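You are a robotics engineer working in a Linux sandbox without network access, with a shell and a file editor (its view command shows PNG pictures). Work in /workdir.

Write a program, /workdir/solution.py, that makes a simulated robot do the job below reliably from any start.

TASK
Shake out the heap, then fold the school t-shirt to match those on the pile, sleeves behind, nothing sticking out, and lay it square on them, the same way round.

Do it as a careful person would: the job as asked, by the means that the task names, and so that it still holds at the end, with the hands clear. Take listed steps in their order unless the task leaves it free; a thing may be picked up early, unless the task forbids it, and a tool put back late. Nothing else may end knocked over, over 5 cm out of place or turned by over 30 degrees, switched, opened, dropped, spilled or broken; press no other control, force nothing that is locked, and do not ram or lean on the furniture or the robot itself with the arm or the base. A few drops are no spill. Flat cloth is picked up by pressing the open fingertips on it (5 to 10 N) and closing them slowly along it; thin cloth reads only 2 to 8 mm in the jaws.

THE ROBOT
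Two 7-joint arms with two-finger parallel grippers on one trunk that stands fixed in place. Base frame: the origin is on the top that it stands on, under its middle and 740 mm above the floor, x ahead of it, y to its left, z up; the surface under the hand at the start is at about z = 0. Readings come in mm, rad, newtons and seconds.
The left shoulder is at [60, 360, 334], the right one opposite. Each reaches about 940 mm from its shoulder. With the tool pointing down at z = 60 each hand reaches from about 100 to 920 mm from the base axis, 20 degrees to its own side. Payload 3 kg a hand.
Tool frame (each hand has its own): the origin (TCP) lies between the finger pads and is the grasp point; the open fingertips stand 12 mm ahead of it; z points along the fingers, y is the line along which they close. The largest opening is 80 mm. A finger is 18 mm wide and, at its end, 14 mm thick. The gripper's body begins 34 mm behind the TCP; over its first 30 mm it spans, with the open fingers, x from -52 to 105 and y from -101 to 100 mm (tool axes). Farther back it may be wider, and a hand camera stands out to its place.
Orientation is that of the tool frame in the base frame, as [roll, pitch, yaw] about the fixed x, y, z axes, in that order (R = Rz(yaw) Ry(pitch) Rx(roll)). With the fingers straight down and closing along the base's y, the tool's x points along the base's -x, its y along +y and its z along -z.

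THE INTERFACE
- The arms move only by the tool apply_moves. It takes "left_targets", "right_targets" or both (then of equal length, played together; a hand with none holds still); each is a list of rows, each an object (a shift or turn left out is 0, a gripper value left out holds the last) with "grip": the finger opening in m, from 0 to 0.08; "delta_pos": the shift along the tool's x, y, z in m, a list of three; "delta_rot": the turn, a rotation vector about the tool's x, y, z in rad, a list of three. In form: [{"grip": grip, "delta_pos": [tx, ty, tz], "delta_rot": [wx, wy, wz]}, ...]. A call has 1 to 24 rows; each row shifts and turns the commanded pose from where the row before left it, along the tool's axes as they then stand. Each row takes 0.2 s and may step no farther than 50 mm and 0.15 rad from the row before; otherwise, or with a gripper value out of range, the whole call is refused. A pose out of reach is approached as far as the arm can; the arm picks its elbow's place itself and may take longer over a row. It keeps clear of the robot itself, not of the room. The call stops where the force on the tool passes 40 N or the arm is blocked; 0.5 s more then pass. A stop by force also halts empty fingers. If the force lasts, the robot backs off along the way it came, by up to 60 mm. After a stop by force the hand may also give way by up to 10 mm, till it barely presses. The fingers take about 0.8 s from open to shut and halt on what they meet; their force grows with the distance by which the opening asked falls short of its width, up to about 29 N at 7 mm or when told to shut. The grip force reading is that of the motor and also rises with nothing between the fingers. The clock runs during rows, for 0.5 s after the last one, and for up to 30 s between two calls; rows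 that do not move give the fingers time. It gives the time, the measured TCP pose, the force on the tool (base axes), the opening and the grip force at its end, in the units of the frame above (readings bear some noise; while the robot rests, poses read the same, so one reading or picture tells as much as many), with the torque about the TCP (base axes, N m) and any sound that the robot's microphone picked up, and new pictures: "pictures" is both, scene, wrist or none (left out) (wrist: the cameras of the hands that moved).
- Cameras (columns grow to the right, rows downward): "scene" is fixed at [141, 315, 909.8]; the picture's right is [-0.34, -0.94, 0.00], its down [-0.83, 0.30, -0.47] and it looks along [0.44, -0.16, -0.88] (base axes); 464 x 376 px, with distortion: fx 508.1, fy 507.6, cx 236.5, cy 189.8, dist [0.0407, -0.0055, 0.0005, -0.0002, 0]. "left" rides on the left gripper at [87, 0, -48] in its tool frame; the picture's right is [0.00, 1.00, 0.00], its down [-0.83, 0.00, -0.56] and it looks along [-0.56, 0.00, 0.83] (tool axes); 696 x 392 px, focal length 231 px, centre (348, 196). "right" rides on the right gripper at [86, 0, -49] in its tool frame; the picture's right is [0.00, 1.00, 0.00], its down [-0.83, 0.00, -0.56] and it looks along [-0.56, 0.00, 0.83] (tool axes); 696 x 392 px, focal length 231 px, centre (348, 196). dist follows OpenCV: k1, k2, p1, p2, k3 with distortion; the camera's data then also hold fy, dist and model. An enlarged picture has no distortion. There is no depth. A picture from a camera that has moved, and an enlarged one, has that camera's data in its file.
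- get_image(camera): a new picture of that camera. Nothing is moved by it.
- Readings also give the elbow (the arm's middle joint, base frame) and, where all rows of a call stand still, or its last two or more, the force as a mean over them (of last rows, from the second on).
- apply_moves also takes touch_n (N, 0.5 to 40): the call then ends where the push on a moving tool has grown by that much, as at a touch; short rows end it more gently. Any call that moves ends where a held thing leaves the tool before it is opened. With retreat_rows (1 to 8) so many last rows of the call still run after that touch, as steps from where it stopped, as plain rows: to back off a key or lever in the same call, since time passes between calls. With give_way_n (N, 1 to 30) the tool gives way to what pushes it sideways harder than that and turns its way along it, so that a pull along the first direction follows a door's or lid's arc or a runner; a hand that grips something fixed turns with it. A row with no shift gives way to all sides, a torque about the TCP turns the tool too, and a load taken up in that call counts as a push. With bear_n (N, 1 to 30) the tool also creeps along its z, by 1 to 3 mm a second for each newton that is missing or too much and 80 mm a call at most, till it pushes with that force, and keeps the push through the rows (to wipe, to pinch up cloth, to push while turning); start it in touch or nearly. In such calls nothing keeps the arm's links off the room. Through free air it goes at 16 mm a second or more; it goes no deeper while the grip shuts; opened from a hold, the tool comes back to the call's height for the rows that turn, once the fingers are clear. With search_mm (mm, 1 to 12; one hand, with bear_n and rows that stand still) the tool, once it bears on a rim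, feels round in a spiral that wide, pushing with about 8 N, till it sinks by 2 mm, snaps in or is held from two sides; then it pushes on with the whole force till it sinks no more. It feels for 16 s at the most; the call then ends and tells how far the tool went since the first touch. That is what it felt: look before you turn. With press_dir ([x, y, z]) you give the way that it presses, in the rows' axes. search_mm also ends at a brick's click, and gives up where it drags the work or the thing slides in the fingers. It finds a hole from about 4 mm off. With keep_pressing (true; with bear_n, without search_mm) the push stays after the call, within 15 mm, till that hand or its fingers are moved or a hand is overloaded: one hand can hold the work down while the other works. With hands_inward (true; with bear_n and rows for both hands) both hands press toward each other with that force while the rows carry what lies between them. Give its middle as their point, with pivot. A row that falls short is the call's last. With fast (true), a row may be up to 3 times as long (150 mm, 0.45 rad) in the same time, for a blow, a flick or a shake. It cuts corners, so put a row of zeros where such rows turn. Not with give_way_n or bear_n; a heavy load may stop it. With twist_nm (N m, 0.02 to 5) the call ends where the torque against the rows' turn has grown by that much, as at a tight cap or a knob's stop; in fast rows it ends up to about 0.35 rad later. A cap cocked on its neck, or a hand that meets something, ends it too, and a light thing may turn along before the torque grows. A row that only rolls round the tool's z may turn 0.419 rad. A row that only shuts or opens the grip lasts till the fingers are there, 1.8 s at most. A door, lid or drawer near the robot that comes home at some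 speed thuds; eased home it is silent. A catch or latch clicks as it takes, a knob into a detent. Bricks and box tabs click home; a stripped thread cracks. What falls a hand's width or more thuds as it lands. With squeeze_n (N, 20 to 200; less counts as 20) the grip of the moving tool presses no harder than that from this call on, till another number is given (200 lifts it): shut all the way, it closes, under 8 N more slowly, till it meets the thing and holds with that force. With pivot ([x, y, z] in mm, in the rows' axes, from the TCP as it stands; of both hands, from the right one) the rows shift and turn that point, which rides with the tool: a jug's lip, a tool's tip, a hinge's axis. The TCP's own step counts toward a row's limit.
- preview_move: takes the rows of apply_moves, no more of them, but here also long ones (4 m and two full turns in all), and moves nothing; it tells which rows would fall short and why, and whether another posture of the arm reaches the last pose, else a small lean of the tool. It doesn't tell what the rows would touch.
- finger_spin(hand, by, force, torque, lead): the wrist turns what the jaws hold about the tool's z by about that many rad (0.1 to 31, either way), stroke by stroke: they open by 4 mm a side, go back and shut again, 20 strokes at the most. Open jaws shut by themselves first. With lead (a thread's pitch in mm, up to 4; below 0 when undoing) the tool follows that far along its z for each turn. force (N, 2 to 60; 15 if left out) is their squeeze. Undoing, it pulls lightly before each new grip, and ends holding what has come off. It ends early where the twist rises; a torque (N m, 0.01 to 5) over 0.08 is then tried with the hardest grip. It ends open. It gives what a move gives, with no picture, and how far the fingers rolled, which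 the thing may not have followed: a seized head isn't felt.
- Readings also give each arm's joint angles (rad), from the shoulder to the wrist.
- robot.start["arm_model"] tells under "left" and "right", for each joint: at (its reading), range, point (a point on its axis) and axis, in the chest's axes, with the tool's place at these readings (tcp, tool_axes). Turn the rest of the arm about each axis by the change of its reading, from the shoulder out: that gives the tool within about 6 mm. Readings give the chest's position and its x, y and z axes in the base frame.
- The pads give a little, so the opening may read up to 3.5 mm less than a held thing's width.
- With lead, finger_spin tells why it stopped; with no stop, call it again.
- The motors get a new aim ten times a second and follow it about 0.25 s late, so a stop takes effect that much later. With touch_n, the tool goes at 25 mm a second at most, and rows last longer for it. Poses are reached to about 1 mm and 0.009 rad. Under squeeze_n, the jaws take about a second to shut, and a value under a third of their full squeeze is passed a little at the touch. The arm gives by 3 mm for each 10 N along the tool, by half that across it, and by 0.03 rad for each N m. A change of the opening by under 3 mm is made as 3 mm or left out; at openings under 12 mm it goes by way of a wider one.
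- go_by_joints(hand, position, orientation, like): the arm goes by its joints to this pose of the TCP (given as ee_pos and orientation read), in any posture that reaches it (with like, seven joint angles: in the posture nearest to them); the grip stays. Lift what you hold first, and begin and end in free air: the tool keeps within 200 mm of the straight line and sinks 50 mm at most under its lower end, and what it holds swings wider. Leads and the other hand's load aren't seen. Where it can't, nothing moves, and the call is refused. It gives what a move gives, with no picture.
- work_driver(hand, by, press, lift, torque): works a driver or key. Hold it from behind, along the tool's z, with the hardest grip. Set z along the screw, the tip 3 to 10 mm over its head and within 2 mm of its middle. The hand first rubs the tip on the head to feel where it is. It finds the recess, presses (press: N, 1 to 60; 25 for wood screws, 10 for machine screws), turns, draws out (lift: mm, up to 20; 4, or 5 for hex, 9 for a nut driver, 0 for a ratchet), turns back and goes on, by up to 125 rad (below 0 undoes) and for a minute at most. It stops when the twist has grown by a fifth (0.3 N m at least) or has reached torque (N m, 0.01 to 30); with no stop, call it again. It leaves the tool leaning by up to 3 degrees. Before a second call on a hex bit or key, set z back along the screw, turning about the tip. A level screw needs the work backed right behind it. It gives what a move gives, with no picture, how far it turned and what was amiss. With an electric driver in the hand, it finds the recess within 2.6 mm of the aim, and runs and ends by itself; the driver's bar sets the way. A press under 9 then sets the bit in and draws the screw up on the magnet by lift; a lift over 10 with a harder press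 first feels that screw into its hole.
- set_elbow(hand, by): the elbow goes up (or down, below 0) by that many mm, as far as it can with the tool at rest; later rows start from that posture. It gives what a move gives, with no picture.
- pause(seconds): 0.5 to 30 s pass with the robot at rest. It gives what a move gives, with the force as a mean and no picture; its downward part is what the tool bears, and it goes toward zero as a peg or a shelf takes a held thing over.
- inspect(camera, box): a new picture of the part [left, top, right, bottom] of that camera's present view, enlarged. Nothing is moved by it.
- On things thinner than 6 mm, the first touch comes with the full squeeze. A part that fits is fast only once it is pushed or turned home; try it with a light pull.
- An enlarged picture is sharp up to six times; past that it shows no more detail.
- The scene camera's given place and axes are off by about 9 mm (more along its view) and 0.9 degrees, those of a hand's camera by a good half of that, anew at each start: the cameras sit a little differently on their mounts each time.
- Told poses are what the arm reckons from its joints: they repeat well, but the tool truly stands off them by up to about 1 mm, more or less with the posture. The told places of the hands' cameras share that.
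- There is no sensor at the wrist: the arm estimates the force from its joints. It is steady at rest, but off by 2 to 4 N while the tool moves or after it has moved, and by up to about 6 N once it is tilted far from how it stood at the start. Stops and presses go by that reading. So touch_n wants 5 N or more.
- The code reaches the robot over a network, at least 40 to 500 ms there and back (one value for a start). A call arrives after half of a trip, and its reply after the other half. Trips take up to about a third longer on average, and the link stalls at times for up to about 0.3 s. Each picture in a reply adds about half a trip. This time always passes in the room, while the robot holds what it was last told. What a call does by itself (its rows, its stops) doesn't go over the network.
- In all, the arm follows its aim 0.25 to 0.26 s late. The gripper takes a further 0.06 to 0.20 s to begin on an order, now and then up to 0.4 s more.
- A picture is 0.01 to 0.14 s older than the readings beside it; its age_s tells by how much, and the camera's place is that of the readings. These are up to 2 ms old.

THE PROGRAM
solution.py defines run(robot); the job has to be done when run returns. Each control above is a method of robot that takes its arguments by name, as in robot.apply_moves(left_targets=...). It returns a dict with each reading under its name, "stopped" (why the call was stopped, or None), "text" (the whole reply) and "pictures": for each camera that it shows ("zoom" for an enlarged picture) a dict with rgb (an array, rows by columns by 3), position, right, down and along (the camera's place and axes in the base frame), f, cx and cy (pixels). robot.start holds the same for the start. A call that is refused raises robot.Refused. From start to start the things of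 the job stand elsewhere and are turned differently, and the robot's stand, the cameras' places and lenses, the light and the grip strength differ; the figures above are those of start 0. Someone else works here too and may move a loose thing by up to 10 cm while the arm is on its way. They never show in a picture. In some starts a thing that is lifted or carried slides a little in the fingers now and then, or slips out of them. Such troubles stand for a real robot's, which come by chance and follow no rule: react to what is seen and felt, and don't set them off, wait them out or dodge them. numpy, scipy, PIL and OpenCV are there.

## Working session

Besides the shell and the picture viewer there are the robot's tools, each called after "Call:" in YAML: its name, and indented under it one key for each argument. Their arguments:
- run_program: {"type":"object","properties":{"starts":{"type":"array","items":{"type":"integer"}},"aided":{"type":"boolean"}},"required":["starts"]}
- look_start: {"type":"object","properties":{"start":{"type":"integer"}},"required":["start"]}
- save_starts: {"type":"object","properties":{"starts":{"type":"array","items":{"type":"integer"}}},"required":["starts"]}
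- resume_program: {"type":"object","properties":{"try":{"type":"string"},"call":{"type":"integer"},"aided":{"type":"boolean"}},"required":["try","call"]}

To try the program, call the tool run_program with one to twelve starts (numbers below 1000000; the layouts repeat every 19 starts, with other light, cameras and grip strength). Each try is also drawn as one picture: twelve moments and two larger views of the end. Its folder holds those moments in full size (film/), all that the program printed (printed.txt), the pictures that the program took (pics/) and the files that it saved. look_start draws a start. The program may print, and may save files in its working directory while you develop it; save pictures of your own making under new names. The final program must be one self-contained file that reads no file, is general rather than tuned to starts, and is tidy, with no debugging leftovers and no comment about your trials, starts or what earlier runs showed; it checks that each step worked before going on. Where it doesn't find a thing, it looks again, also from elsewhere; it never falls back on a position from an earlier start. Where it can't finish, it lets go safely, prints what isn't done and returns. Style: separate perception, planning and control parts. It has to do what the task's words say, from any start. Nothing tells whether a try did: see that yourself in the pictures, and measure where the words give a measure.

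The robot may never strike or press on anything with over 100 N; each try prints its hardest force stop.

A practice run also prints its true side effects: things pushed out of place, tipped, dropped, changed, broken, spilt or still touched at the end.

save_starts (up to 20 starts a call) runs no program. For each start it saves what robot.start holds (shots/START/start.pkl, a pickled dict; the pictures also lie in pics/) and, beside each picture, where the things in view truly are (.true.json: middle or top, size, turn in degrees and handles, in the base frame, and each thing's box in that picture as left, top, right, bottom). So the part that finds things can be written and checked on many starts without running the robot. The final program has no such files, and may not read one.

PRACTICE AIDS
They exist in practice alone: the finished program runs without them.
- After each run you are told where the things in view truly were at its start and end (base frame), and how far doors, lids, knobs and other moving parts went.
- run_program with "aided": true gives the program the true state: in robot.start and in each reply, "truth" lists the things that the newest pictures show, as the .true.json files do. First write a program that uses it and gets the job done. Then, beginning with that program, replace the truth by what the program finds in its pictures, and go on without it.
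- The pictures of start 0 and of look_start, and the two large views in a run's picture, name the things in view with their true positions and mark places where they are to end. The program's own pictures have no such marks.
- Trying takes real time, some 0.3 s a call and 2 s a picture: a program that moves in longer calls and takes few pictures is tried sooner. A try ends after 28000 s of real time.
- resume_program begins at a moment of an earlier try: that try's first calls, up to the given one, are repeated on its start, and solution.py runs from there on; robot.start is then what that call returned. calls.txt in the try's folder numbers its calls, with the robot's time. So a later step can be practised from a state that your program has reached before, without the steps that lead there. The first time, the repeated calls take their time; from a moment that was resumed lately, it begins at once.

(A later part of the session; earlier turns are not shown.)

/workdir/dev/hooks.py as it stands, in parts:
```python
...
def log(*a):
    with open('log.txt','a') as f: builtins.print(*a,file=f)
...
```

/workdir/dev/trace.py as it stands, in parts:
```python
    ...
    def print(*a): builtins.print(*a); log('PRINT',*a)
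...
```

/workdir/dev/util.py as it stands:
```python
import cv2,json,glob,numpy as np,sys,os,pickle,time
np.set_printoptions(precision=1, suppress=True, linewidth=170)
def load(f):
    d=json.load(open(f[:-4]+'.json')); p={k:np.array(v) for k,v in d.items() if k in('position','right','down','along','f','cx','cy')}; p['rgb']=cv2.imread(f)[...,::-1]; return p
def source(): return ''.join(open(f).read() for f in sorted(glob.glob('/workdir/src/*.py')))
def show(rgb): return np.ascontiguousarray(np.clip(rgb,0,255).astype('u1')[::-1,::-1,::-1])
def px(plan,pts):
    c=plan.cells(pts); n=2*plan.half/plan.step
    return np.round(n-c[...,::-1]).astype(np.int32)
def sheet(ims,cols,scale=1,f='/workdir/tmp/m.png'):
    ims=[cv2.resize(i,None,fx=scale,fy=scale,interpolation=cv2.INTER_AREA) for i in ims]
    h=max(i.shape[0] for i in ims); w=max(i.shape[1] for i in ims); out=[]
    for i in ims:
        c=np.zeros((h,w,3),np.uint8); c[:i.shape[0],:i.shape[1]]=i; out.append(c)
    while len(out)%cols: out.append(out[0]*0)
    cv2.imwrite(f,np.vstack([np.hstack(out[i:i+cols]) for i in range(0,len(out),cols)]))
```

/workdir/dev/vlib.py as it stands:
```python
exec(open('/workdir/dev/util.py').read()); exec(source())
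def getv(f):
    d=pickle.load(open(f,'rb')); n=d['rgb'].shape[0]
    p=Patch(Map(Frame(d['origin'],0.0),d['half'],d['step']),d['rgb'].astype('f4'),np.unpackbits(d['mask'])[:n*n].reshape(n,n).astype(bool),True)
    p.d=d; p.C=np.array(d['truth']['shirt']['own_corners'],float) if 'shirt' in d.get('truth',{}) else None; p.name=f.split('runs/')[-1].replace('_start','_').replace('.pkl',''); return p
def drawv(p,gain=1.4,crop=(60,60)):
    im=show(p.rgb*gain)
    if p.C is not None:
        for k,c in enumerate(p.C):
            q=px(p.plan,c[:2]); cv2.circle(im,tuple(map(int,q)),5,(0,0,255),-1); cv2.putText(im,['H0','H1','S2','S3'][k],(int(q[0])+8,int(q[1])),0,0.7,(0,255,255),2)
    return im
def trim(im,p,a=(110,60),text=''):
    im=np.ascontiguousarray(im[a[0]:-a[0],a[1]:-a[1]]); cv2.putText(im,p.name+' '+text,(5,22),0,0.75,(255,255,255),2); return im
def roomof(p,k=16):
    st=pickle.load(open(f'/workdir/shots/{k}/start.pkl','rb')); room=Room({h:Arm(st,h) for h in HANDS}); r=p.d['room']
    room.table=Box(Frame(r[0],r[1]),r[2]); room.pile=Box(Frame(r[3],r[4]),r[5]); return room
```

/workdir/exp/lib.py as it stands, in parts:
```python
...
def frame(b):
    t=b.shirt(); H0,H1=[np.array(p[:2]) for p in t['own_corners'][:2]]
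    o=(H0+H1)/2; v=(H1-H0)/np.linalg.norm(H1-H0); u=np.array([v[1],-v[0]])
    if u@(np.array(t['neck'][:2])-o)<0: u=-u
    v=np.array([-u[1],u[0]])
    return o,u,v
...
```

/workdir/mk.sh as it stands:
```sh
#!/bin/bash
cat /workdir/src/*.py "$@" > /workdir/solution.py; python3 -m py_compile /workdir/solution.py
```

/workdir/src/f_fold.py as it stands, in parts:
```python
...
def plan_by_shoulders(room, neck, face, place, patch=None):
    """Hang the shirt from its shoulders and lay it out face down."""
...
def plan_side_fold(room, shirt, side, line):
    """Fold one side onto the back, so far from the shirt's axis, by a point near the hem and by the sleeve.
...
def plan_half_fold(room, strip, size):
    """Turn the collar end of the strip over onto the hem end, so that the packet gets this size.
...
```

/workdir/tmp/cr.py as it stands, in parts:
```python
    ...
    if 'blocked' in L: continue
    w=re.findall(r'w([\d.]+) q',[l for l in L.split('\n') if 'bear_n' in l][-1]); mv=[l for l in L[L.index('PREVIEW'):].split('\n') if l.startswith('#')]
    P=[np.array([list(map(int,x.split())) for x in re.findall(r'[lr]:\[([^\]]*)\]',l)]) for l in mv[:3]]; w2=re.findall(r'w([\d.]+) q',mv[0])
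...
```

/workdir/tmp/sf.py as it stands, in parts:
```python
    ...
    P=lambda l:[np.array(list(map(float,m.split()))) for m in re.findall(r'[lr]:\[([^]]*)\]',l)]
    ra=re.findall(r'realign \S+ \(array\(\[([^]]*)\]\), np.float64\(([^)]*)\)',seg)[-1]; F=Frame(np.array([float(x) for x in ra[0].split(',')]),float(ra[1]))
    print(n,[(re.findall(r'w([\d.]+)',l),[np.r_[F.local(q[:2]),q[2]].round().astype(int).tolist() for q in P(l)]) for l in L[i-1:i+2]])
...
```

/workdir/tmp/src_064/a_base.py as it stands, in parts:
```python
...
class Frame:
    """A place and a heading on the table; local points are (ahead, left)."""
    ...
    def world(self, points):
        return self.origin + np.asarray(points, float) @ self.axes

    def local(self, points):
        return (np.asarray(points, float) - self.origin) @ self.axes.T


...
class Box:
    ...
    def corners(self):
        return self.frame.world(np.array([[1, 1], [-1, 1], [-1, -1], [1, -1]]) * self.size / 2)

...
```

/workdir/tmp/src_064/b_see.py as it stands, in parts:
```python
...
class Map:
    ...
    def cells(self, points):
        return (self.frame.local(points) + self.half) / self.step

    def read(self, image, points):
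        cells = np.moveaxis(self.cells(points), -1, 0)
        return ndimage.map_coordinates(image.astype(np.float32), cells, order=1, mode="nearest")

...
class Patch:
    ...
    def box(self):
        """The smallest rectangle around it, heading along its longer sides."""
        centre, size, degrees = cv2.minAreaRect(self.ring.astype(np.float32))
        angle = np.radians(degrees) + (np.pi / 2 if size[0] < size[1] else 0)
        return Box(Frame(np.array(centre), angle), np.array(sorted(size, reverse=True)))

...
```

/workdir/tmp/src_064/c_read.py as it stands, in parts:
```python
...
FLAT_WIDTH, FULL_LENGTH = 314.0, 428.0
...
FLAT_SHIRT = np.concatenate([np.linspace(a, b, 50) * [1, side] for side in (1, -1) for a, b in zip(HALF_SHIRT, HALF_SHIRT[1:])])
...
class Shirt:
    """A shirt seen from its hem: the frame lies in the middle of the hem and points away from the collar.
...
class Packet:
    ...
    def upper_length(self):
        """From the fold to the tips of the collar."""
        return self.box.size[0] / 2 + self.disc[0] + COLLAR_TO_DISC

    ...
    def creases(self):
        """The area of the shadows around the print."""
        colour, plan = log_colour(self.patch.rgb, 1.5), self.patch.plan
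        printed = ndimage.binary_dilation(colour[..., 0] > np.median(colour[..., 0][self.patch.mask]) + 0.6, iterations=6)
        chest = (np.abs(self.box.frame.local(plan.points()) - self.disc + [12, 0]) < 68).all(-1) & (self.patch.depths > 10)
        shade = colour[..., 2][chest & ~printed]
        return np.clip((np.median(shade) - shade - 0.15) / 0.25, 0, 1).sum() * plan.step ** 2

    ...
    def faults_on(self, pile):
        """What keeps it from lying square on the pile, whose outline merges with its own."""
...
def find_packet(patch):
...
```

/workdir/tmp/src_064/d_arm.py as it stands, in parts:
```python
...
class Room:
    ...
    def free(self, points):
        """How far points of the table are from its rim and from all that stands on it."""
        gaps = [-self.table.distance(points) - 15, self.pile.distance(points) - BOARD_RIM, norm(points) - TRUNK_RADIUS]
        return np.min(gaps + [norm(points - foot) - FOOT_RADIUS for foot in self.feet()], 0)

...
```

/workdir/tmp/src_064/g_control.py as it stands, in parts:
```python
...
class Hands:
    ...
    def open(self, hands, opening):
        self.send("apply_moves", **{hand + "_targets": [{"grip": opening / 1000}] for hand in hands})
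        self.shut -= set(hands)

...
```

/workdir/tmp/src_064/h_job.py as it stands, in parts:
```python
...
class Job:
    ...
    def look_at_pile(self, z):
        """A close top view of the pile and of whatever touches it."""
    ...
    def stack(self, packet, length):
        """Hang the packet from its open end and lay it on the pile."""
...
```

```bash
cd /workdir; cat src/g_control.py; sed -n '/LOOK v08/,/LOOK v12/p' runs/064_start174/log.txt | grep -v '^   shirt\|LINE\|realign' | cut -c1-200 | head -60
```

```text
# ------------------------------------------------------------------- control

class Hands:
    """Moves the two hands and checks what comes of it."""

    def __init__(self, robot, room):
        self.robot, self.room, self.reading = robot, room, robot.start
        self.shut = set()
        self.mounts = dict.fromkeys(HANDS, np.zeros(6))

    def send(self, control, **arguments):
        try:
            self.reading = getattr(self.robot, control)(**arguments)
        except self.robot.Refused as refusal:
            raise Trouble(f"refused: {refusal}") from refusal
        return self.reading

    def placed(self, hand):
        turn = Rotation.from_euler("xyz", self.reading[hand + "_orientation"]).as_matrix()
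        return np.array(self.reading[hand + "_ee_pos"], float), turn

    def pose(self, hand):
        return self.room.arms[hand].pose_of(*self.placed(hand))

    def poses(self):
        return {hand: self.pose(hand) for hand in HANDS}

    def width(self, hand):
        return self.reading[hand + "_grip_width"]

    def rows(self, paths, step, turn_step=0.13):
        """Rows that take the hands through their key poses together."""
        keys = {}
        for hand, path in paths.items():
            here = self.pose(hand)
            here[3] = wrap(here[3], path[0][3])
            keys[hand] = np.array([here, *path])
        gaps = np.max([np.maximum(norm(np.diff(k[:, :3], axis=0)) / step, np.abs(np.diff(k[:, 3:], axis=0)).max(-1) / turn_step)
                       for k in keys.values()], 0)
        elapsed = np.r_[0, np.cumsum(np.maximum(gaps, 1e-6))]
        ticks = np.linspace(0, elapsed[-1], int(np.ceil(elapsed[-1])) + 1)[1:]
        moves = {}
        for hand, k in keys.items():
            arm = self.room.arms[hand]
            dense = arm.eased(np.stack([np.interp(ticks, elapsed, column) for column in k.T], -1))
            position, turn = self.placed(hand)
            turns = np.concatenate([[turn], arm.rotation(dense)])
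            moves[hand] = (turns, np.diff([position, *dense[:, :3]], axis=0),
                           Rotation.from_matrix(turns[:-1].transpose(0, 2, 1) @ turns[1:]).as_rotvec())
        parts = np.ceil(np.max([norm(move[2]) for move in moves.values()], 0) / 0.145 + 1e-9).astype(int)
        return {hand: [{"delta_pos": list(shift @ start @ Rotation.from_rotvec(spin * k / n).as_matrix() / n / 1000),
                        "delta_rot": list(spin / n)}
                       for start, shift, spin, n in zip(*move, parts) for k in range(n)]
                for hand, move in moves.items()}

    def follow(self, paths, step=45.0, opening=None):
        """Go through the key poses, and check that the hands arrive."""
        rows = self.rows(paths, step)
        for hand, width in (opening or {}).items():
            rows[hand][0]["grip"] = width / 1000
        for first in range(0, len(next(iter(rows.values()))), 24):
            reply = self.send("apply_moves", **{hand + "_targets": r[first:first + 24] for hand, r in rows.items()})
            if reply["stopped"] or "out of reach" in reply["text"]:
                break
        if any(norm(self.placed(hand)[0] - path[-1][:3]) > 12 for hand, path in paths.items()):
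            reason = reply["stopped"] or "a hand fell short of its way"
            raise FellShort(reason) if "blocked" in reason or not reply["stopped"] else Trouble(reason)

    def could_follow(self, paths, step):
        """Whether the robot itself finds the way in reach."""
        rows = self.rows(paths, step)
        try:
            return "fall short" not in self.robot.preview_move(**{hand + "_targets": r[:24] for hand, r in rows.items()})["text"]
        except self.robot.Refused:
            return False

    def first_in_reach(self, ways, step, last=None):
        """The first of these ways that the robot can follow, up to a key pose, or None."""
        return first_plan(way for way in ways if self.could_follow(part(way, 0, last), step))

    def raise_elbow(self, hand):
        with contextlib.suppress(Trouble):
            self.send("set_elbow", hand=hand, by=300)

    def wandered(self):
        """The hands whose elbows have left the arm's upright plane."""
        offs = {hand: np.abs(self.reading[hand + "_joint angles"] - arm.joints(self.pose(hand))) for hand, arm in self.room.arms.items()}
        return [hand for hand, off in offs.items() if off[2] > 0.75 or off[4] > 1.2]

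    def straighten(self):
        """Bring such arms back into their plane; their hands must be empty."""
        for hand in self.wandered():
            arm = self.room.arms[hand]
            with contextlib.suppress(Trouble):
                if self.pose(hand)[2] < CRUISE:
                    self.follow({hand: [at_height(self.pose(hand), CRUISE + 10)]})
                here = arm.eased(self.pose(hand))
                self.send("go_by_joints", hand=hand, position=list(here[:3]), like=list(arm.joints(here)),
                          orientation=list(Rotation.from_matrix(arm.rotation(here)).as_euler("xyz")))

    def travel(self, goal, opening=None):
        """Take the empty hands to their poses; a hand without one is parked."""
        goal = {hand: goal.get(hand, self.room.parked(hand)) for hand in HANDS}
        for attempt in range(3):
            self.straighten()
            try:
                return self.follow(self.room.route(self.poses(), goal, wary=attempt > 0), opening=opening)
            except Trouble:
                if attempt == 2:
                    raise
                if attempt == 1:
                    self.separate()

    def separate(self):
        """Swing each empty hand a little to its own side, out of the other's way."""
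        for hand, arm in self.room.arms.items():
            here = self.pose(hand)
            aside = 0.3 * np.sign(arm.shoulder[1])
            key = pose(arm.at(arm.azimuth(here) + aside, min(arm.radius(here), 480), 0), max(here[2], CRUISE), here[3] + aside)
            with contextlib.suppress(Trouble):
                self.follow({hand: [at_height(here, key[2]), key]})

    def scoop(self, action):
        """Press the open fingertips on the cloth and draw the outer one in to the inner one, along the table."""
        self.follow({hand: [shifted(keys[1], up=up) for up in (25, 6)] for hand, keys in action.items()})
        steps, rows = int(max(map(opening_for, action.values())) / 12 + 1), {}
        for hand, keys in action.items():
            turn, opening = self.placed(hand)[1], opening_for(keys) / 1000
            level = turn[:, 1] * np.sign(turn[:, 1] @ (keys[2] - keys[1])[:3]) * [1, 1, -0.8]
            closing = [{"grip": opening * share, "delta_pos": list(level @ turn * opening / 2 / steps)} for share in np.linspace(1, 0, steps + 1)[1:]]
            rows[hand + "_targets"] = [{"grip": opening}] * 5 + closing + [{"grip": 0.0, "delta_pos": [1e-5, 0, 0]}] * 2
        self.shut |= set(action)
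        self.send("apply_moves", bear_n=6.5, **rows)

    def approach(self, action, one_by_one):
        """Bring the open hands over the cloth, their arms upright."""
        goal, opening = {hand: keys[0] for hand, keys in action.items()}, {hand: opening_for(keys) for hand, keys in action.items()}
        if one_by_one:
            self.travel({"left": at_height(goal["left"], CRUISE + 10)})
        self.travel(goal, opening)
        if set(self.wandered()) & set(action):
            self.travel(goal, opening)

    def pinch(self, action, one_by_one=False):
        """Take hold of the cloth; a hand that gets too little of it tries once more, a little farther in."""
        self.approach(action, one_by_one)
        self.scoop(action)
        again = {hand: keys + 0.4 * (keys[2] - keys[1]) * [1, 1, 0, 0, 0, 0] for hand, keys in action.items() if not self.holds(hand, 2.05)}
        if again:
            self.follow({hand: [shifted(self.pose(hand), up=8)] for hand in again})
            self.let_go(again, max(map(opening_for, again.values())))
            self.scoop(again)
        self.check_hold(action, 1.5)

    def holds(self, hand, least=0.8):
        return least < self.width(hand) < 25

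    def check_hold(self, hands, least=0.8):
        if not all(self.holds(hand, least) for hand in hands):
            raise Trouble("no cloth between the fingers")

    def carry(self, paths, step=45.0):
        self.follow(paths, step)
        self.check_hold(paths)

    def shake(self, hands, stroke, times=2):
        """Flick the held shirt to and fro along a vector."""
        rows = {}
        for hand in hands:
            local = np.asarray(stroke) @ self.placed(hand)[1] / 1000
            rows[hand + "_targets"] = [{"delta_pos": list(local * way)} for way in (1, -1) * times + (0, 0)]
        self.send("apply_moves", fast=True, **rows)
        self.check_hold(hands)

    def stretch(self, most):
        """Draw the hands apart till the cloth is taut between them; gives their distance."""
        span = self.placed("left")[0] - self.placed("right")[0]
        count = int(np.clip(np.ceil((most - norm(span)) / 40), 1, 24))
        step = span / norm(span) * max(most - norm(span), 2) / 2000 / count
        self.send("apply_moves", touch_n=5, **{
            hand + "_targets": [{"delta_pos": list(side * step @ self.placed(hand)[1])}] * count
            for hand, side in zip(HANDS, (1, -1))})
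        self.check_hold(HANDS)
        return norm(self.placed("left")[0] - self.placed("right")[0])

    def open(self, hands, opening):
        self.send("apply_moves", **{hand + "_targets": [{"grip": opening / 1000}] for hand in hands})
        self.shut -= set(hands)

    def let_go(self, hands, opening=36.0):
        """Open the fingers and lift them clear."""
        self.open(hands, opening)
        poses = {hand: self.pose(hand) for hand in hands}
        low = {hand: [shifted(here, up=25), risen(here)] for hand, here in poses.items() if here[2] < CRUISE - 45}
        if low:
            self.follow(low, 30)

    def set_down(self):
        """After a mishap, lower whatever is still held and let go of it."""
        holding = [hand for hand in self.shut if self.holds(hand)]
        if holding:
            with contextlib.suppress(Trouble):
                self.follow(plan_set_down(self.room, self.poses(), holding))
        self.let_go(HANDS, 50)

    def picture(self, hand):
        return corrected(self.robot.get_image(camera=hand)["pictures"][hand], self.mounts[hand])

    def close_up(self, hand, picture, points, z, margin=25.0):
        """An enlarged picture of the part of a view that holds these points."""
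        corners = np.concatenate([points + margin * unit(k * np.pi / 2) for k in range(4)])
        column, row, _ = project(picture, corners, z)
        rows, columns = picture["rgb"].shape[:2]
        box = np.clip([column.min(), row.min(), column.max(), row.max()], 0, [columns, rows] * 2)
        return corrected(self.robot.inspect(camera=hand, box=[int(v) for v in box])["pictures"]["zoom"], self.mounts[hand])
LOOK v08 look(10,) call 110 t=262 after ['fold'] area 70095
   plan_half_fold 0.2s (25, {'left': [[238.0, 132.0], [479.0, 85.0]], 'right': [[194.0, -5.0], [455.0, -72.0]]}, 'drag', np.int64(108), 'fold', -189)
#111 apply  t=270/633 l:[215 137  94] F[ 0 -1  2] w41.8 q r:[174  -2  95] F[0 2 3] w42.0 q 
#112 apply  t=272/636 l:[218 136  25] F[ 1 -2  0] w41.8 q r:[174   0  24] F[-1  1  1] w42.0 q 
#113 apply ['bear_n'] t=274/649 l:[238 132  17] F[ 1 -2  5] w1.7 q r:[195  -4  17] F[-2  0  7] w3.4 q 
#114 apply  t=276/654 l:[239 133  24] F[ 0 -2  3] w1.7 q 
#115 apply  t=277/661 l:[239 133  24] F[ 0 -2  3] w41.5 q 
#116 apply  t=278/668 l:[239 132 100] F[ 1 -3  0] w41.5 q 
#117 apply  t=280/688 l:[226 134  25] F[ 0 -1  3] w41.5 q 
#118 apply ['bear_n'] t=283/718 l:[246 131  18] F[ 1 -2  3] w0.7 q 
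PRINT Looking again: no cloth between the fingers
#119 apply  t=284/723 r:[195  -4  17] F[-2  0  8] w3.4 q 
#120 apply  t=286/731 l:[247 131  19] F[ 3 -2 10] w49.4 q r:[196  -5  17] F[ 1 -1  5] w49.7 q 
#121 apply  t=287/736 l:[245 131  93] F[ 0 -2  4] w49.9 q r:[195  -4  91] F[0 0 1] w49.9 q 
#122 apply  t=293/739 l:[349 604 421] F[1 0 1] w79.9 q r:[491  33 439] F[-2  2 -1] w79.9 q 
LOOK v09 look(10,) call 124 t=293 after ['fold'] area 69075
   plan_half_fold 0.2s (30, {'left': [[236.0, 128.0], [495.0, 75.0]], 'right': [[210.0, -9.0], [453.0, -74.0]]}, 'drag', np.int64(108), 'fold', -183)
#125 apply  t=300/746 l:[214 134  92] F[1 0 1] w42.0 q r:[188  -4  94] F[-1  0  0] w42.0 q 
#126 apply  t=302/748 l:[217 132  25] F[ 1 -2  1] w42.0 q r:[190  -5  26] F[0 0 2] w42.0 q 
#127 apply ['bear_n'] t=305/773 l:[237 128  18] F[ 0 -1  2] w1.9 q r:[210  -9  19] F[-2  0  5] w4.1 q 
#128 apply  t=306/777 l:[238 128  26] F[0 0 2] w1.9 q 
#129 apply  t=307/783 l:[238 128  26] F[ 0 -1  2] w41.8 q 
#130 apply  t=309/788 l:[237 129 100] F[-1  0  2] w41.8 q 
#131 apply  t=310/795 l:[224 130  26] F[-1  0  2] w41.8 q 
#132 apply ['bear_n'] t=313/809 l:[246 127  18] F[ 0 -2  2] w0.2 q 
PRINT Looking again: no cloth between the fingers
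#133 apply  t=314/813 r:[210  -9  19] F[-2  0  5] w4.1 q 
#134 apply  t=316/820 l:[246 126  19] F[ 2 -3  6] w49.9 q r:[211  -9  18] F[-1  0  2] w49.4 q 
#135 apply  t=317/825 l:[245 127  93] F[ 0 -2  1] w50.2 q r:[210  -9  93] F[0 1 0] w49.7 q 
#136 apply  t=323/830 l:[347 603 422] F[ 3 -1  1] w79.9 q r:[490  31 442] F[-1  1  1] w79.7 q 
LOOK v10 look(10,) call 138 t=323 after ['fold'] area 68844
   plan_half_fold 0.2s (23, {'left': [[240.0, 128.0], [494.0, 74.0]], 'right': [[213.0, -9.0], [452.0, -74.0]]}, 'drag', np.int64(108), 'fold', -183)
#139 apply  t=330/835 l:[218 133  94] F[0 0 2] w42.0 q r:[190  -6  96] F[0 0 0] w41.8 q 
#140 apply  t=332/839 l:[220 132  25] F[-1 -2  2] w42.0 q r:[193  -4  25] F[1 2 1] w41.8 q 
#141 apply ['bear_n'] t=334/851 l:[242 128  19] F[ 0 -2  1] w0.7 q r:[214  -9  17] F[-2  1  5] w3.6 q 
#142 apply  t=336/854 l:[241 128  27] F[ 0 -1  2] w0.7 q 
#143 apply  t=337/860 l:[241 128  27] F[ 0 -1  2] w41.8 q 
#144 apply  t=338/865 l:[242 128 102] F[ 1 -2  0] w41.8 q 
#145 apply  t=340/871 l:[227 131  26] F[ 0 -2  2] w41.8 q 
#146 apply ['bear_n'] t=343/882 l:[248 126  18] F[0 0 3] w0.0 q 
PRINT Looking again: no cloth between the fingers
#147 apply  t=344/885 r:[214  -9  17] F[-2  1  5] w3.6 q 
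#148 apply  t=346/894 l:[248 127  18] F[2 0 2] w49.9 q r:[215  -9  18] F[0 0 3] w49.9 q 
#149 apply  t=348/899 l:[249 126  93] F[ 0 -1  1] w49.9 q r:[214  -9  90] F[-1  1 -1] w50.2 q 
#150 apply  t=353/903 l:[351 604 422] F[ 2 -1  1] w79.9 q r:[492  33 441] F[-2  1  0] w79.9 q 
LOOK v11 look(10,) call 152 t=353 after ['fold'] area 67745
   plan_half_fold 0.2s (25, {'left': [[247.0, 126.0], [491.0, 74.0]], 'right': [[218.0, -11.0], [450.0, -76.0]]}, 'drag', np.int64(115), 'fold', -176)
#153 apply  t=360/909 l:[225 130  95] F[2 0 2] w42.0 q r:[196  -7  96] F[-1  0  1] w42.0 q 
#154 apply  t=361/911 l:[227 132  25] F[1 1 2] w42.0 q r:[198  -6  24] F[-1  1  2] w42.0 q 
#155 apply ['bear_n'] t=364/922 l:[247 127  17] F[-3  0  6] w1.7 q r:[218 -10  16] F[-2  0  4] w0.0 q 
#156 apply  t=366/927 l:[248 127  24] F[-1 -1  2] w1.4 q r:[219 -11  23] F[0 1 1] w0.0 q 
#157 apply  t=367/932 l:[248 127  24] F[-1 -1  2] w41.5 q r:[218 -11  23] F[0 0 1] w42.0 q 
#158 apply  t=368/937 l:[248 127  99] F[-1  0  1] w41.5 q r:[219 -10  98] F[0 0 0] w42.0 q 
#159 apply  t=371/941 l:[236 129  25] F[ 2 -1  2] w41.5 q r:[205  -8  25] F[0 2 1] w42.0 q 
#160 apply ['bear_n'] t=374/952 l:[256 124  20] F[-1  0  4] w2.4 q r:[226 -14  16] F[-2  1  6] w4.8 q 
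    every row is in reach
#162 apply  t=379/974 l:[491  74  36] F[1 0 2] w2.4 q r:[450 -77  33] F[-1  0  1] w4.8 q 
#163 apply  t=380/980 l:[492  74  34] F[-1 -2  1] w30.5 q r:[450 -76  33] F[0 0 1] w29.8 q 
#164 apply  t=383/989 l:[538  63 124] F[-2 -2  0] w30.5 q r:[500 -87 122] F[0 1 0] w29.8 q 
#165 apply  t=388/993 l:[349 605 419] F[ 2 -1 -1] w79.7 q r:[492  32 441] F[-1  1 -1] w79.9 q 
```

```bash
cd /workdir; grep -H folding_place runs/06[234]_*/log.txt | sed 's/runs.//; s/.log.txt//; s/np.float64//; s/array//' | awk '{n=$1; sub(/.*start/,"",n); sub(/:/,"",n); print n%19, $0}' | sort -n | cut -c1-110; cat > tmp/tb.py <<'EOF'
exec(open('/workdir/dev/vlib.py').read())
for f in sorted(glob.glob('/workdir/runs/064_*/v01.pkl')):
    p=getv(f); r=roomof(p); c=r.table.corners(); print(p.name,int(f.split('start')[1].split('/')[0])%19,c.round().tolist(),r.pile.frame.origin.round(),round(r.pile.frame.angle,2))
EOF
python tmp/tb.py
```

```text
0 063_start152:   folding_place 33.9s (([619.5,  30. ]), (0.0))
2 063_start154:   folding_place 45.8s (([589.5,  45. ]), (0.0))
2 064_start173:   folding_place 65.1s (([589.5,  45. ]), (0.0))
2 064_start192:   folding_place 68.3s (([589.5,  45. ]), (0.0))
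3 063_start155:   folding_place 47.7s (([589.5,  45. ]), (0.0))
3 064_start174:   folding_place 60.4s (([571.7, -22.3]), (-0.15))
4 063_start156:   folding_place 55.7s (([589.5,  45. ]), (0.0))
4 064_start175:   folding_place 76.7s (([548.4, 148.7]), (0.3))
5 062_start138:   folding_place 46.0s (([619.5,  30. ]), (0.0))
5 063_start157:   folding_place 37.9s (([619.5,  30. ]), (0.0))
5 064_start176:   folding_place 33.8s (([619.5,  30. ]), (0.0))
6 062_start139:   folding_place 46.2s (([619.5,  30. ]), (0.0))
6 063_start158:   folding_place 38.8s (([619.5,  30. ]), (0.0))
6 064_start177:   folding_place 46.7s (([619.5,  30. ]), (0.0))
7 062_start140:   folding_place 57.5s (([574.5,  30. ]), (0.0))
7 063_start159:   folding_place 45.9s (([571.7, -22.3]), (-0.15))
7 064_start178:   folding_place 58.0s (([571.7, -22.3]), (-0.15))
8 062_start141:   folding_place 76.8s (([589.5,   0. ]), (0.0))
8 063_start160:   folding_place 85.3s (([589.5,   0. ]), (0.0))
9 062_start142:   folding_place 51.1s (([604.5,  15. ]), (0.0))
9 063_start161:   folding_place 10.4s (([574.5,   0. ]), (0.0))
9 064_start180:   folding_place 35.5s (([604.5,  15. ]), (0.0))
10 062_start143:   folding_place 45.0s (([619.5,  45. ]), (0.0))
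10 063_start162:   folding_place 36.8s (([619.5,  45. ]), (0.0))
10 064_start181:   folding_place 50.1s (([619.5,  45. ]), (0.0))
12 062_start145:   folding_place 54.3s (([589.5,   0. ]), (0.0))
12 063_start164:   folding_place 60.0s (([589.5,   0. ]), (0.0))
13 062_start146:   folding_place 57.9s (([574.5,  30. ]), (0.0))
13 064_start184:   folding_place 63.7s (([574.5,  30. ]), (0.0))
14 062_start147:   folding_place 48.3s (([574.5,   0. ]), (0.0))
15 062_start148:   folding_place 50.6s (([556.7, -52.3]), (-0.15))
16 062_start149:   folding_place 44.8s (([604.5,   0. ]), (0.0))
17 062_start150:   folding_place 94.7s (([589.5,   0. ]), (0.0))
18 063_start151:   folding_place 36.2s (([619.5,  30. ]), (0.0))
064_173/v01 2 [[667.0, 589.0], [-135.0, 589.0], [-135.0, -570.0], [667.0, -570.0]] [ 315. -308.] -0.23
064_174/v01 3 [[664.0, 563.0], [-130.0, 563.0], [-130.0, -570.0], [664.0, -570.0]] [ 285. -307.] 0.3
064_175/v01 4 [[660.0, 567.0], [-153.0, 560.0], [-143.0, -574.0], [670.0, -566.0]] [ 298. -290.] 0.35
064_176/v01 5 [[720.0, 507.0], [-72.0, 513.0], [-82.0, -655.0], [710.0, -662.0]] [ 341. -381.] -0.06
064_177/v01 6 [[716.0, 525.0], [-95.0, 525.0], [-95.0, -670.0], [716.0, -670.0]] [ 350. -396.] 0.23
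064_178/v01 7 [[667.0, 543.0], [-140.0, 543.0], [-140.0, -620.0], [667.0, -620.0]] [ 304. -321.] 0.12
064_180/v01 9 [[717.0, 476.0], [-100.0, 476.0], [-100.0, -670.0], [717.0, -670.0]] [ 334. -365.] -0.02
064_181/v01 10 [[715.0, 521.0], [-90.0, 521.0], [-90.0, -610.0], [715.0, -610.0]] [ 321. -320.] -0.06
064_184/v01 13 [[664.0, 552.0], [-145.0, 552.0], [-145.0, -620.0], [664.0, -620.0]] [ 295. -344.] -0.25
064_192/v01 2 [[671.0, 584.0], [-147.0, 591.0], [-157.0, -558.0], [661.0, -565.0]] [ 313. -309.] -0.22
```

```bash
cd /workdir; cat tmp/all.py; python tmp/all.py 0.5 4 064_start174 064_start175
```

```text
# all table views of runs, one row per run
exec(open('/workdir/dev/vlib.py').read())
sc=float(sys.argv[1]); N=int(sys.argv[2]); ims=[]
for pat in sys.argv[3:]:
  pat,_,fr=pat.partition(':')
  for d in sorted(glob.glob(f'/workdir/runs/{pat}')):
    vs=[getv(f) for f in sorted(glob.glob(d+'/v*.pkl'))][int(fr or 2):]
    row=[]
    for p in vs:
        if p.d['kind']!='look' and p.d['steps'][-1:]!=['stack']: continue
        im=show(p.rgb*1.25); n=im.shape[0]//2
        im=np.ascontiguousarray(im[n-290:n+290,n-290:n+290]); cv2.putText(im,p.name[4:]+' '+''.join(p.d['steps'][-1:]),(4,40),0,1.5,(0,0,0),3); row.append(im)
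    row+=[np.zeros_like(row[0])]*(-len(row)%N); ims+=row
sheet(ims,N,sc)
```

View /workdir/tmp/m.png

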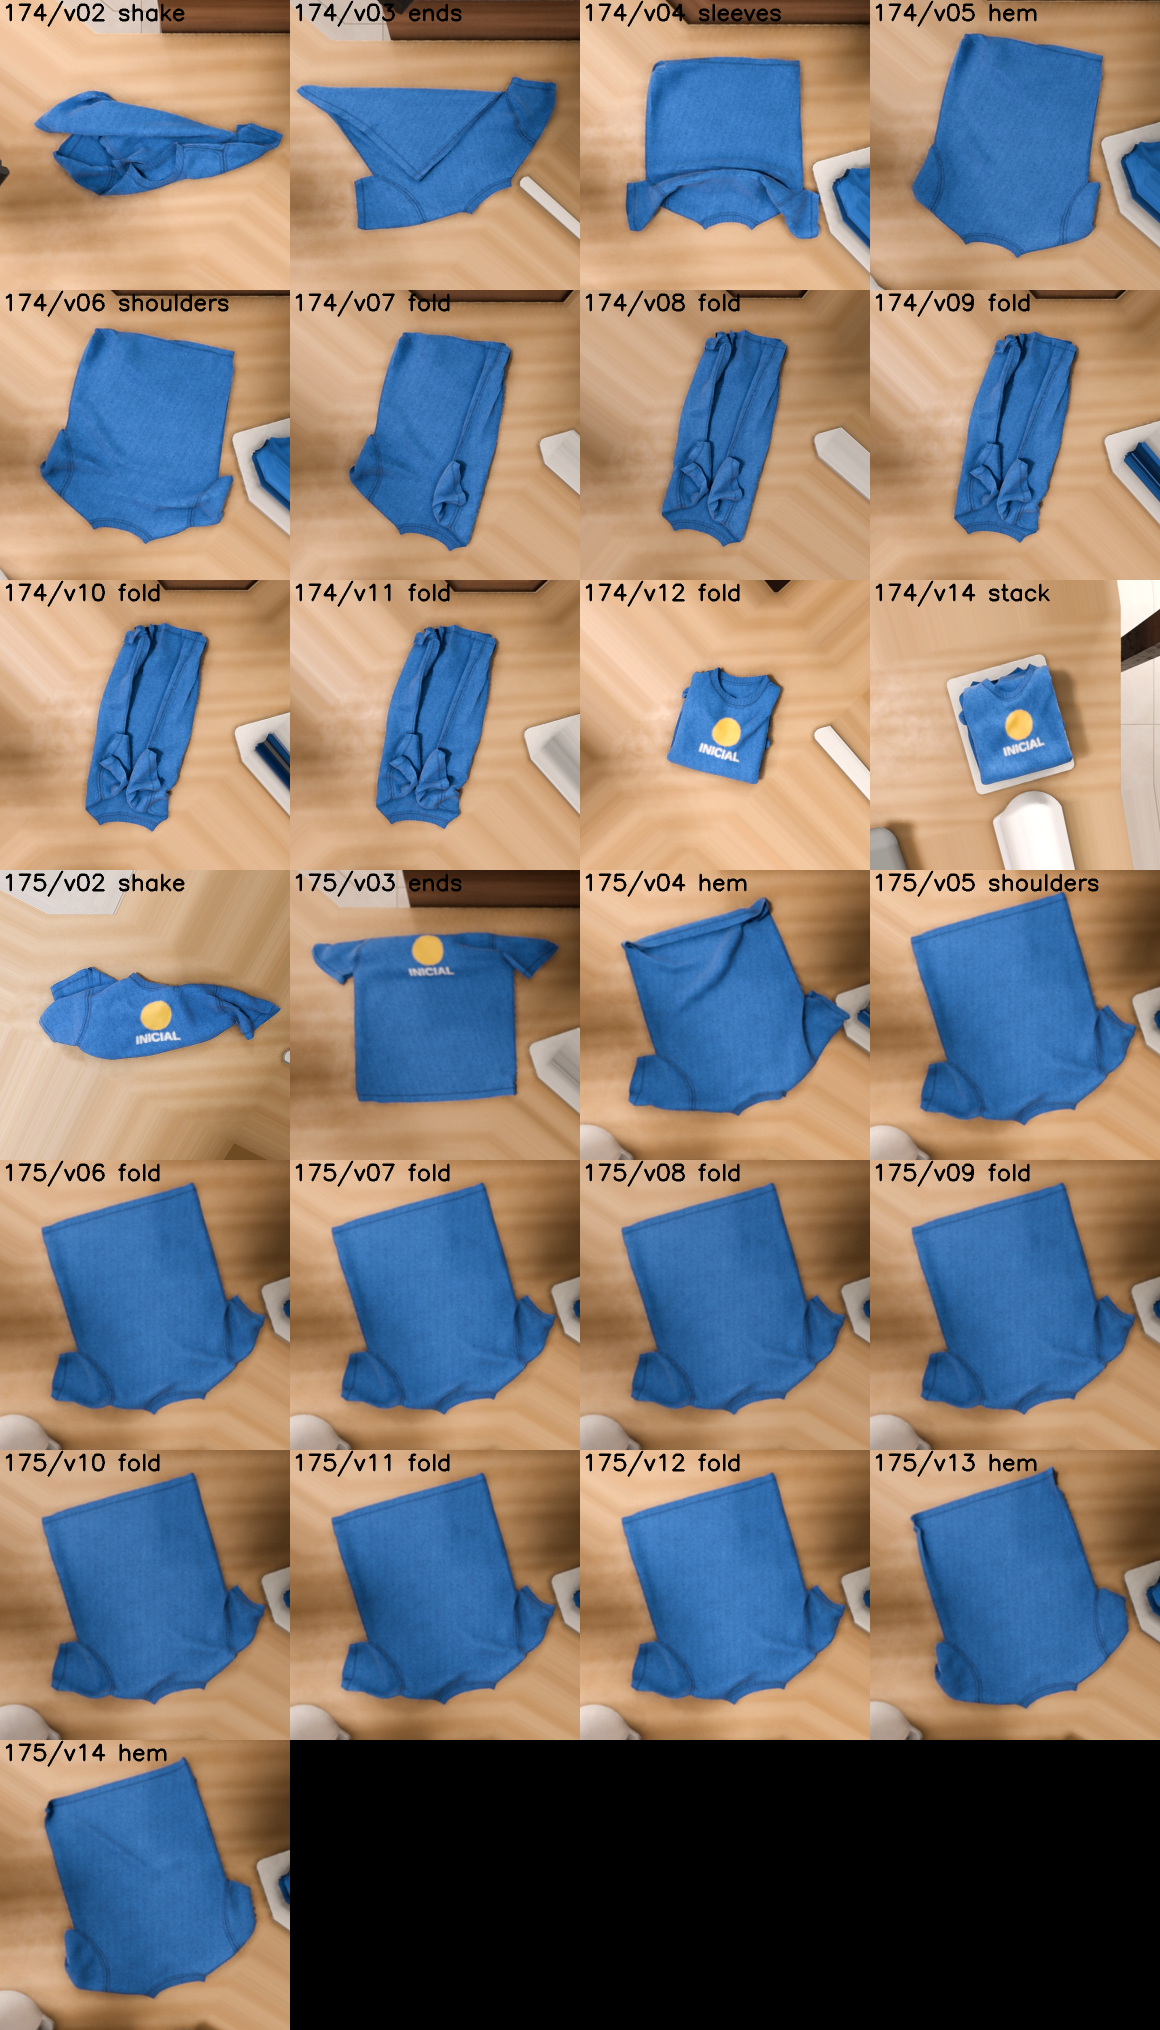

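```bash
cd /workdir; ./mk.sh; cat > tmp/fp2.py <<'EOF'
exec(open('/workdir/dev/vlib.py').read())
size=np.array([228.,189])
for n in sys.argv[1:]:
    k=int(n.split('_')[1]); room=roomof(getv(f'/workdir/runs/{n[:3]}_start{k}/v01.pkl'),k%19); print(n)
    for o,a in (((589.5,45),0),((589.5,60),0),((574.5,45),0),((589.5,30),0),((571.7,-22.3),-.15),((548.4,148.7),.3),((572,97),.15)):
        hem=Frame(np.array(o,float),a); S=lambda ah:Shirt(None,Frame(hem.world([ah,0]),a),FLAT_WIDTH)
        r=[plan_side_fold(room,S(12),-1,94),plan_side_fold(room,S(0),1,94),plan_by_shoulders(room,Frame(hem.world([40-FULL_LENGTH,0]),a),-1,hem),plan_half_fold(room,S(8),size)]
        print('  ',o,a,[x and round(x[0]) for x in r],'free',round(room.free(hem.world(FLAT_SHIRT)).min()),'drag',r[3] and r[3][2], r[0] and [round(np.degrees(q[-3,3]-q[2,3])) for q in r[0][1].values()])
EOF
time python tmp/fp2.py 064_175 064_174
```

```text
064_175
   (589.5, 45) 0 [-14, 14, -7, 25] free -11 drag 108 [0, 90]
   (589.5, 60) 0 [-8, 14, -14, 21] free 3 drag 108 [0, 68]
   (574.5, 45) 0 [-7, 17, -13, 16] free -6 drag 84 [0, 113]
   (589.5, 30) 0 [-21, 14, -1, 33] free -25 drag 108 [0, 113]
   (571.7, -22.3) -0.15 [-9, 16, -3, 32] free -13 drag 96 [0, 90]
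   (548.4, 148.7) 0.3 [-10, 14, -11, 27] free -4 drag 84 [0, 90]
   (572, 97) 0.15 [-10, 16, -15, 18] free -10 drag 96 [0, 90]
064_174
   (589.5, 45) 0 [-9, 14, -7, 25] free 3 drag 108 [0, 68]
   (589.5, 60) 0 [-6, 14, -8, 21] free 17 drag 108 [0, 68]
   (574.5, 45) 0 [-3, 17, -8, 16] free 7 drag 84 [0, 90]
   (589.5, 30) 0 [-15, 14, 5, 33] free -12 drag 108 [0, 90]
   (571.7, -22.3) -0.15 [-2, 16, 6, 30] free -1 drag 96 [0, 90]
   (548.4, 148.7) 0.3 [-5, 14, -11, 27] free 12 drag 84 [0, 0]
   (572, 97) 0.15 [-8, 16, -5, 18] free 5 drag 96 [0, 90]
real	0m22.810s
user	0m22.010s
sys	0m0.686s
```

```bash
cd /workdir; cat > tmp/lift.py <<'EOF'
exec(open('/workdir/dev/vlib.py').read())
import re
rows=[]
for pat in sys.argv[1:]:
  for d in sorted(glob.glob(f'/workdir/runs/{pat}')):
    fs=sorted(glob.glob(d+'/v*.pkl')); log=open(d+'/log.txt').read()
    for i,f in enumerate(fs):
        if not re.search(rf"LOOK v{i:02d} look_at_pile.*after \['stack'\]",log): continue
        a,b=getv(fs[i-2]),getv(f); q=find_packet(a); r=find_packet(b)
        if not q or not r: continue
        pile=roomof(b).pile; seg=log.split(f'LOOK v{i-1:02d}')[1].split('LOOK')[0]
        m=re.search(r'plan_lift [\d.]+s \(-?\d+, \{.*\}, (?:np.float64\()?([\d.]+)',seg); drop=float(m.group(1)); depth=q.box.size[0]+8-drop
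        w=re.findall(r"bear_n'\].*",seg); ws=[re.findall(r' w([\d.]+)',x) for x in w]
        t=a.d['truth']['shirt']; T=q.box.frame.local(np.array(t['own_corners']+[t['neck']])[:,:2])[:,0]+q.box.size[0]/2
        u=b.d['truth']['shirt']; U=pile.frame.local(np.array(u['own_corners']+[u['neck']])[:,:2])[:,0]
        disc=pile.frame.local(r.box.frame.world(r.disc))
        rows.append((q.upper_length(),f"{b.name} L{q.box.size[0]:.0f} up{q.upper_length():.0f} H{T[0]:.0f},{T[1]:.0f} N{T[4]:.0f} top{t['top_z']:.0f} cr{q.creases():.0f} dep{depth:.0f} w{ws} | H{U[0]:.0f},{U[1]:.0f} N{U[4]:.0f} disc{disc[0]:.0f},{disc[1]:.0f} N-d{U[4]-disc[0]:.0f} top{u['top_z']:.0f} cr{r.creases():.0f} {'BAD' if r.faults_on(pile) else ''}".replace("'",'')))
for _,s in sorted(rows): print(s)
EOF
python tmp/lift.py '06[1234]_*'
```

```text
063_156/v09 L204 up199 H208,180 N201 top39 cr19 dep54 w[[8.9, 8.5]] | H99,74 N96 disc-18,-3 N-d113 top92 cr263 
062_147/v09 L204 up200 H205,181 N167 top45 cr232 dep51 w[[6.8, 5.6]] | H98,68 N98 disc-15,-4 N-d113 top97 cr658 BAD
064_184/v11 L214 up203 H199,204 N212 top48 cr858 dep58 w[[7.3, 10.8]] | H88,88 N92 disc-21,-31 N-d113 top97 cr824 BAD
064_174/v14 L208 up203 H152,192 N201 top41 cr253 dep71 w[[7.2, 11.3]] | H43,74 N98 disc-3,-13 N-d101 top89 cr19 
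062_143/v11 L211 up204 H198,198 N204 top39 cr197 dep54 w[[6.2, 7.4]] | H87,97 N91 disc-20,-9 N-d110 top85 cr13 
063_162/v28 L207 up205 H201,181 N197 top43 cr430 dep54 w[[6.9, 7.2]] | H93,71 N93 disc-8,-7 N-d102 top88 cr207 
063_164/v09 L214 up205 H198,175 N209 top38 cr0 dep67 w[[7.2, 8.7]] | H93,58 N98 disc-18,-6 N-d116 top86 cr20 
063_152/v25 L213 up205 H199,197 N212 top41 cr17 dep61 w[[7.6, 6.0]] | H91,84 N94 disc-21,3 N-d115 top90 cr23 
064_176/v12 L208 up207 H207,175 N200 top47 cr394 dep52 w[[8.0, 7.2]] | H107,80 N96 disc-10,-1 N-d106 top92 cr185 
064_173/v09 L208 up207 H200,174 N201 top39 cr16 dep61 w[[7.9, 7.3]] | H93,68 N90 disc-19,2 N-d109 top87 cr237 
063_155/v09 L212 up207 H200,176 N207 top40 cr8 dep57 w[[7.2, 7.8]] | H78,62 N90 disc-19,-13 N-d109 top89 cr0 
063_152/v09 L209 up207 H206,179 N199 top36 cr0 dep56 w[[10.4, 6.8]] | H92,64 N88 disc-17,10 N-d105 top88 cr116 
064_178/v09 L219 up207 H214,183 N216 top39 cr140 dep66 w[[7.3, 7.6]] | H97,74 N98 disc-26,-4 N-d124 top84 cr8 
063_158/v21 L218 up209 H186,169 N218 top46 cr491 dep78 w[[8.2, 8.8]] | H79,56 N105 disc-14,-15 N-d119 top94 cr1438 BAD
063_162/v19 L201 up210 H200,168 N165 top56 cr89 dep59 w[[7.5, 8.7]] | H98,64 N104 disc-2,-7 N-d106 top90 cr714 BAD
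063_160/v21 L212 up210 H195,178 N202 top37 cr11 dep63 w[[7.6, 9.1]] | H83,72 N94 disc-13,-12 N-d107 top86 cr146 
062_146/v09 L211 up212 H196,176 N205 top39 cr10 dep69 w[[9.0, 10.2]] | H87,55 N94 disc-11,-4 N-d105 top87 cr93 
063_157/v23 L216 up212 H197,191 N206 top38 cr215 dep66 w[[8.6, 9.0]] | H88,83 N90 disc-17,-4 N-d106 top91 cr57 
064_177/v09 L212 up212 H202,177 N202 top38 cr167 dep64 w[[8.2, 8.8]] | H89,67 N90 disc-16,-8 N-d106 top84 cr176 
062_149/v11 L218 up214 H188,182 N209 top41 cr74 dep70 w[[7.7, 7.5]] | H76,75 N92 disc-13,5 N-d105 top86 cr302 
062_141/v11 L217 up215 H198,181 N213 top38 cr74 dep68 w[[11.1, 5.9]] | H79,58 N76 disc-14,18 N-d90 top85 cr281 
063_156/v19 L218 up216 H198,177 N214 top36 cr474 dep84 w[[7.8, 12.9]] | H80,64 N96 disc1,-9 N-d94 top97 cr204 
062_140/v09 L220 up216 H199,178 N215 top34 cr282 dep75 w[[8.5, 8.5]] | H85,59 N90 disc-10,-5 N-d100 top85 cr211 
064_192/v12 L224 up216 H193,185 N219 top40 cr466 dep84 w[[9.7, 9.2]] | H79,75 N123 disc17,-7 N-d106 top86 cr323 BAD
062_142/v11 L221 up218 H189,176 N215 top40 cr302 dep82 w[[8.2, 8.6]] | H73,57 N99 disc-11,-2 N-d110 top90 cr469 
064_180/v11 L225 up219 H190,186 N219 top40 cr168 dep81 w[[7.6, 6.5]] | H71,46 N73 disc-13,1 N-d86 top101 cr34 
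062_138/v09 L218 up220 H195,175 N214 top37 cr48 dep77 w[[8.2, 8.2]] | H89,62 N98 disc-1,-3 N-d99 top88 cr126 
063_151/v20 L222 up221 H188,177 N216 top38 cr1 dep80 w[[8.2, 9.6]] | H72,63 N96 disc4,-9 N-d91 top92 cr564 BAD
064_181/v12 L218 up221 H181,179 N215 top37 cr89 dep83 w[[8.8, 9.7]] | H70,70 N88 disc10,-13 N-d77 top90 cr893 BAD
062_139/v12 L222 up221 H188,171 N218 top41 cr4 dep89 w[[9.2, 6.4]] | H61,45 N81 disc-14,9 N-d95 top86 cr158 
063_154/v12 L226 up226 H183,170 N222 top37 cr441 dep90 w[[10.7, 10.7]] | H72,57 N90 disc3,-12 N-d87 top91 cr152 
062_150/v14 L227 up226 H180,173 N223 top44 cr175 dep90 w[[8.7, 8.7]] | H83,58 N79 disc10,-4 N-d69 top94 cr203 
062_145/v08 L229 up227 H181,168 N223 top39 cr60 dep90 w[[8.0, 10.0]] | H60,53 N81 disc-6,-12 N-d87 top91 cr576 BAD
```

```bash
cd /workdir; cat > tmp/pv.py <<'EOF'
# pile views in the pile's frame: python tmp/pv.py scale N run_start/vNN ...
exec(open('/workdir/dev/vlib.py').read())
ims=[]
for n in sys.argv[3:]:
    p=getv('/workdir/runs/'+n.replace('_','_start')+'.pkl'); fr=roomof(p).pile.frame
    g=np.stack(np.meshgrid(np.arange(150,-140,-.75),np.arange(135,-135,-.75),indexing='ij'),-1)
    c=p.plan.cells(fr.world(g)); im=np.stack([ndimage.map_coordinates(p.rgb[...,i],[c[...,0],c[...,1]],order=1) for i in (2,1,0)],-1)
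    im=np.clip(im*200/np.median(p.rgb[...,2][p.mask]),0,255).astype('u1').copy(); cv2.putText(im,n,(4,18),0,0.7,(0,0,0),2); ims.append(im)
sheet(ims,int(sys.argv[2]),float(sys.argv[1]))
EOF
python tmp/pv.py 1 5 064_180/v11 064_181/v12 062_150/v14 062_145/v08 063_154/v12 062_139/v12 063_151/v20 062_141/v11 063_156/v19 064_192/v12
```

```text
(no output)
```

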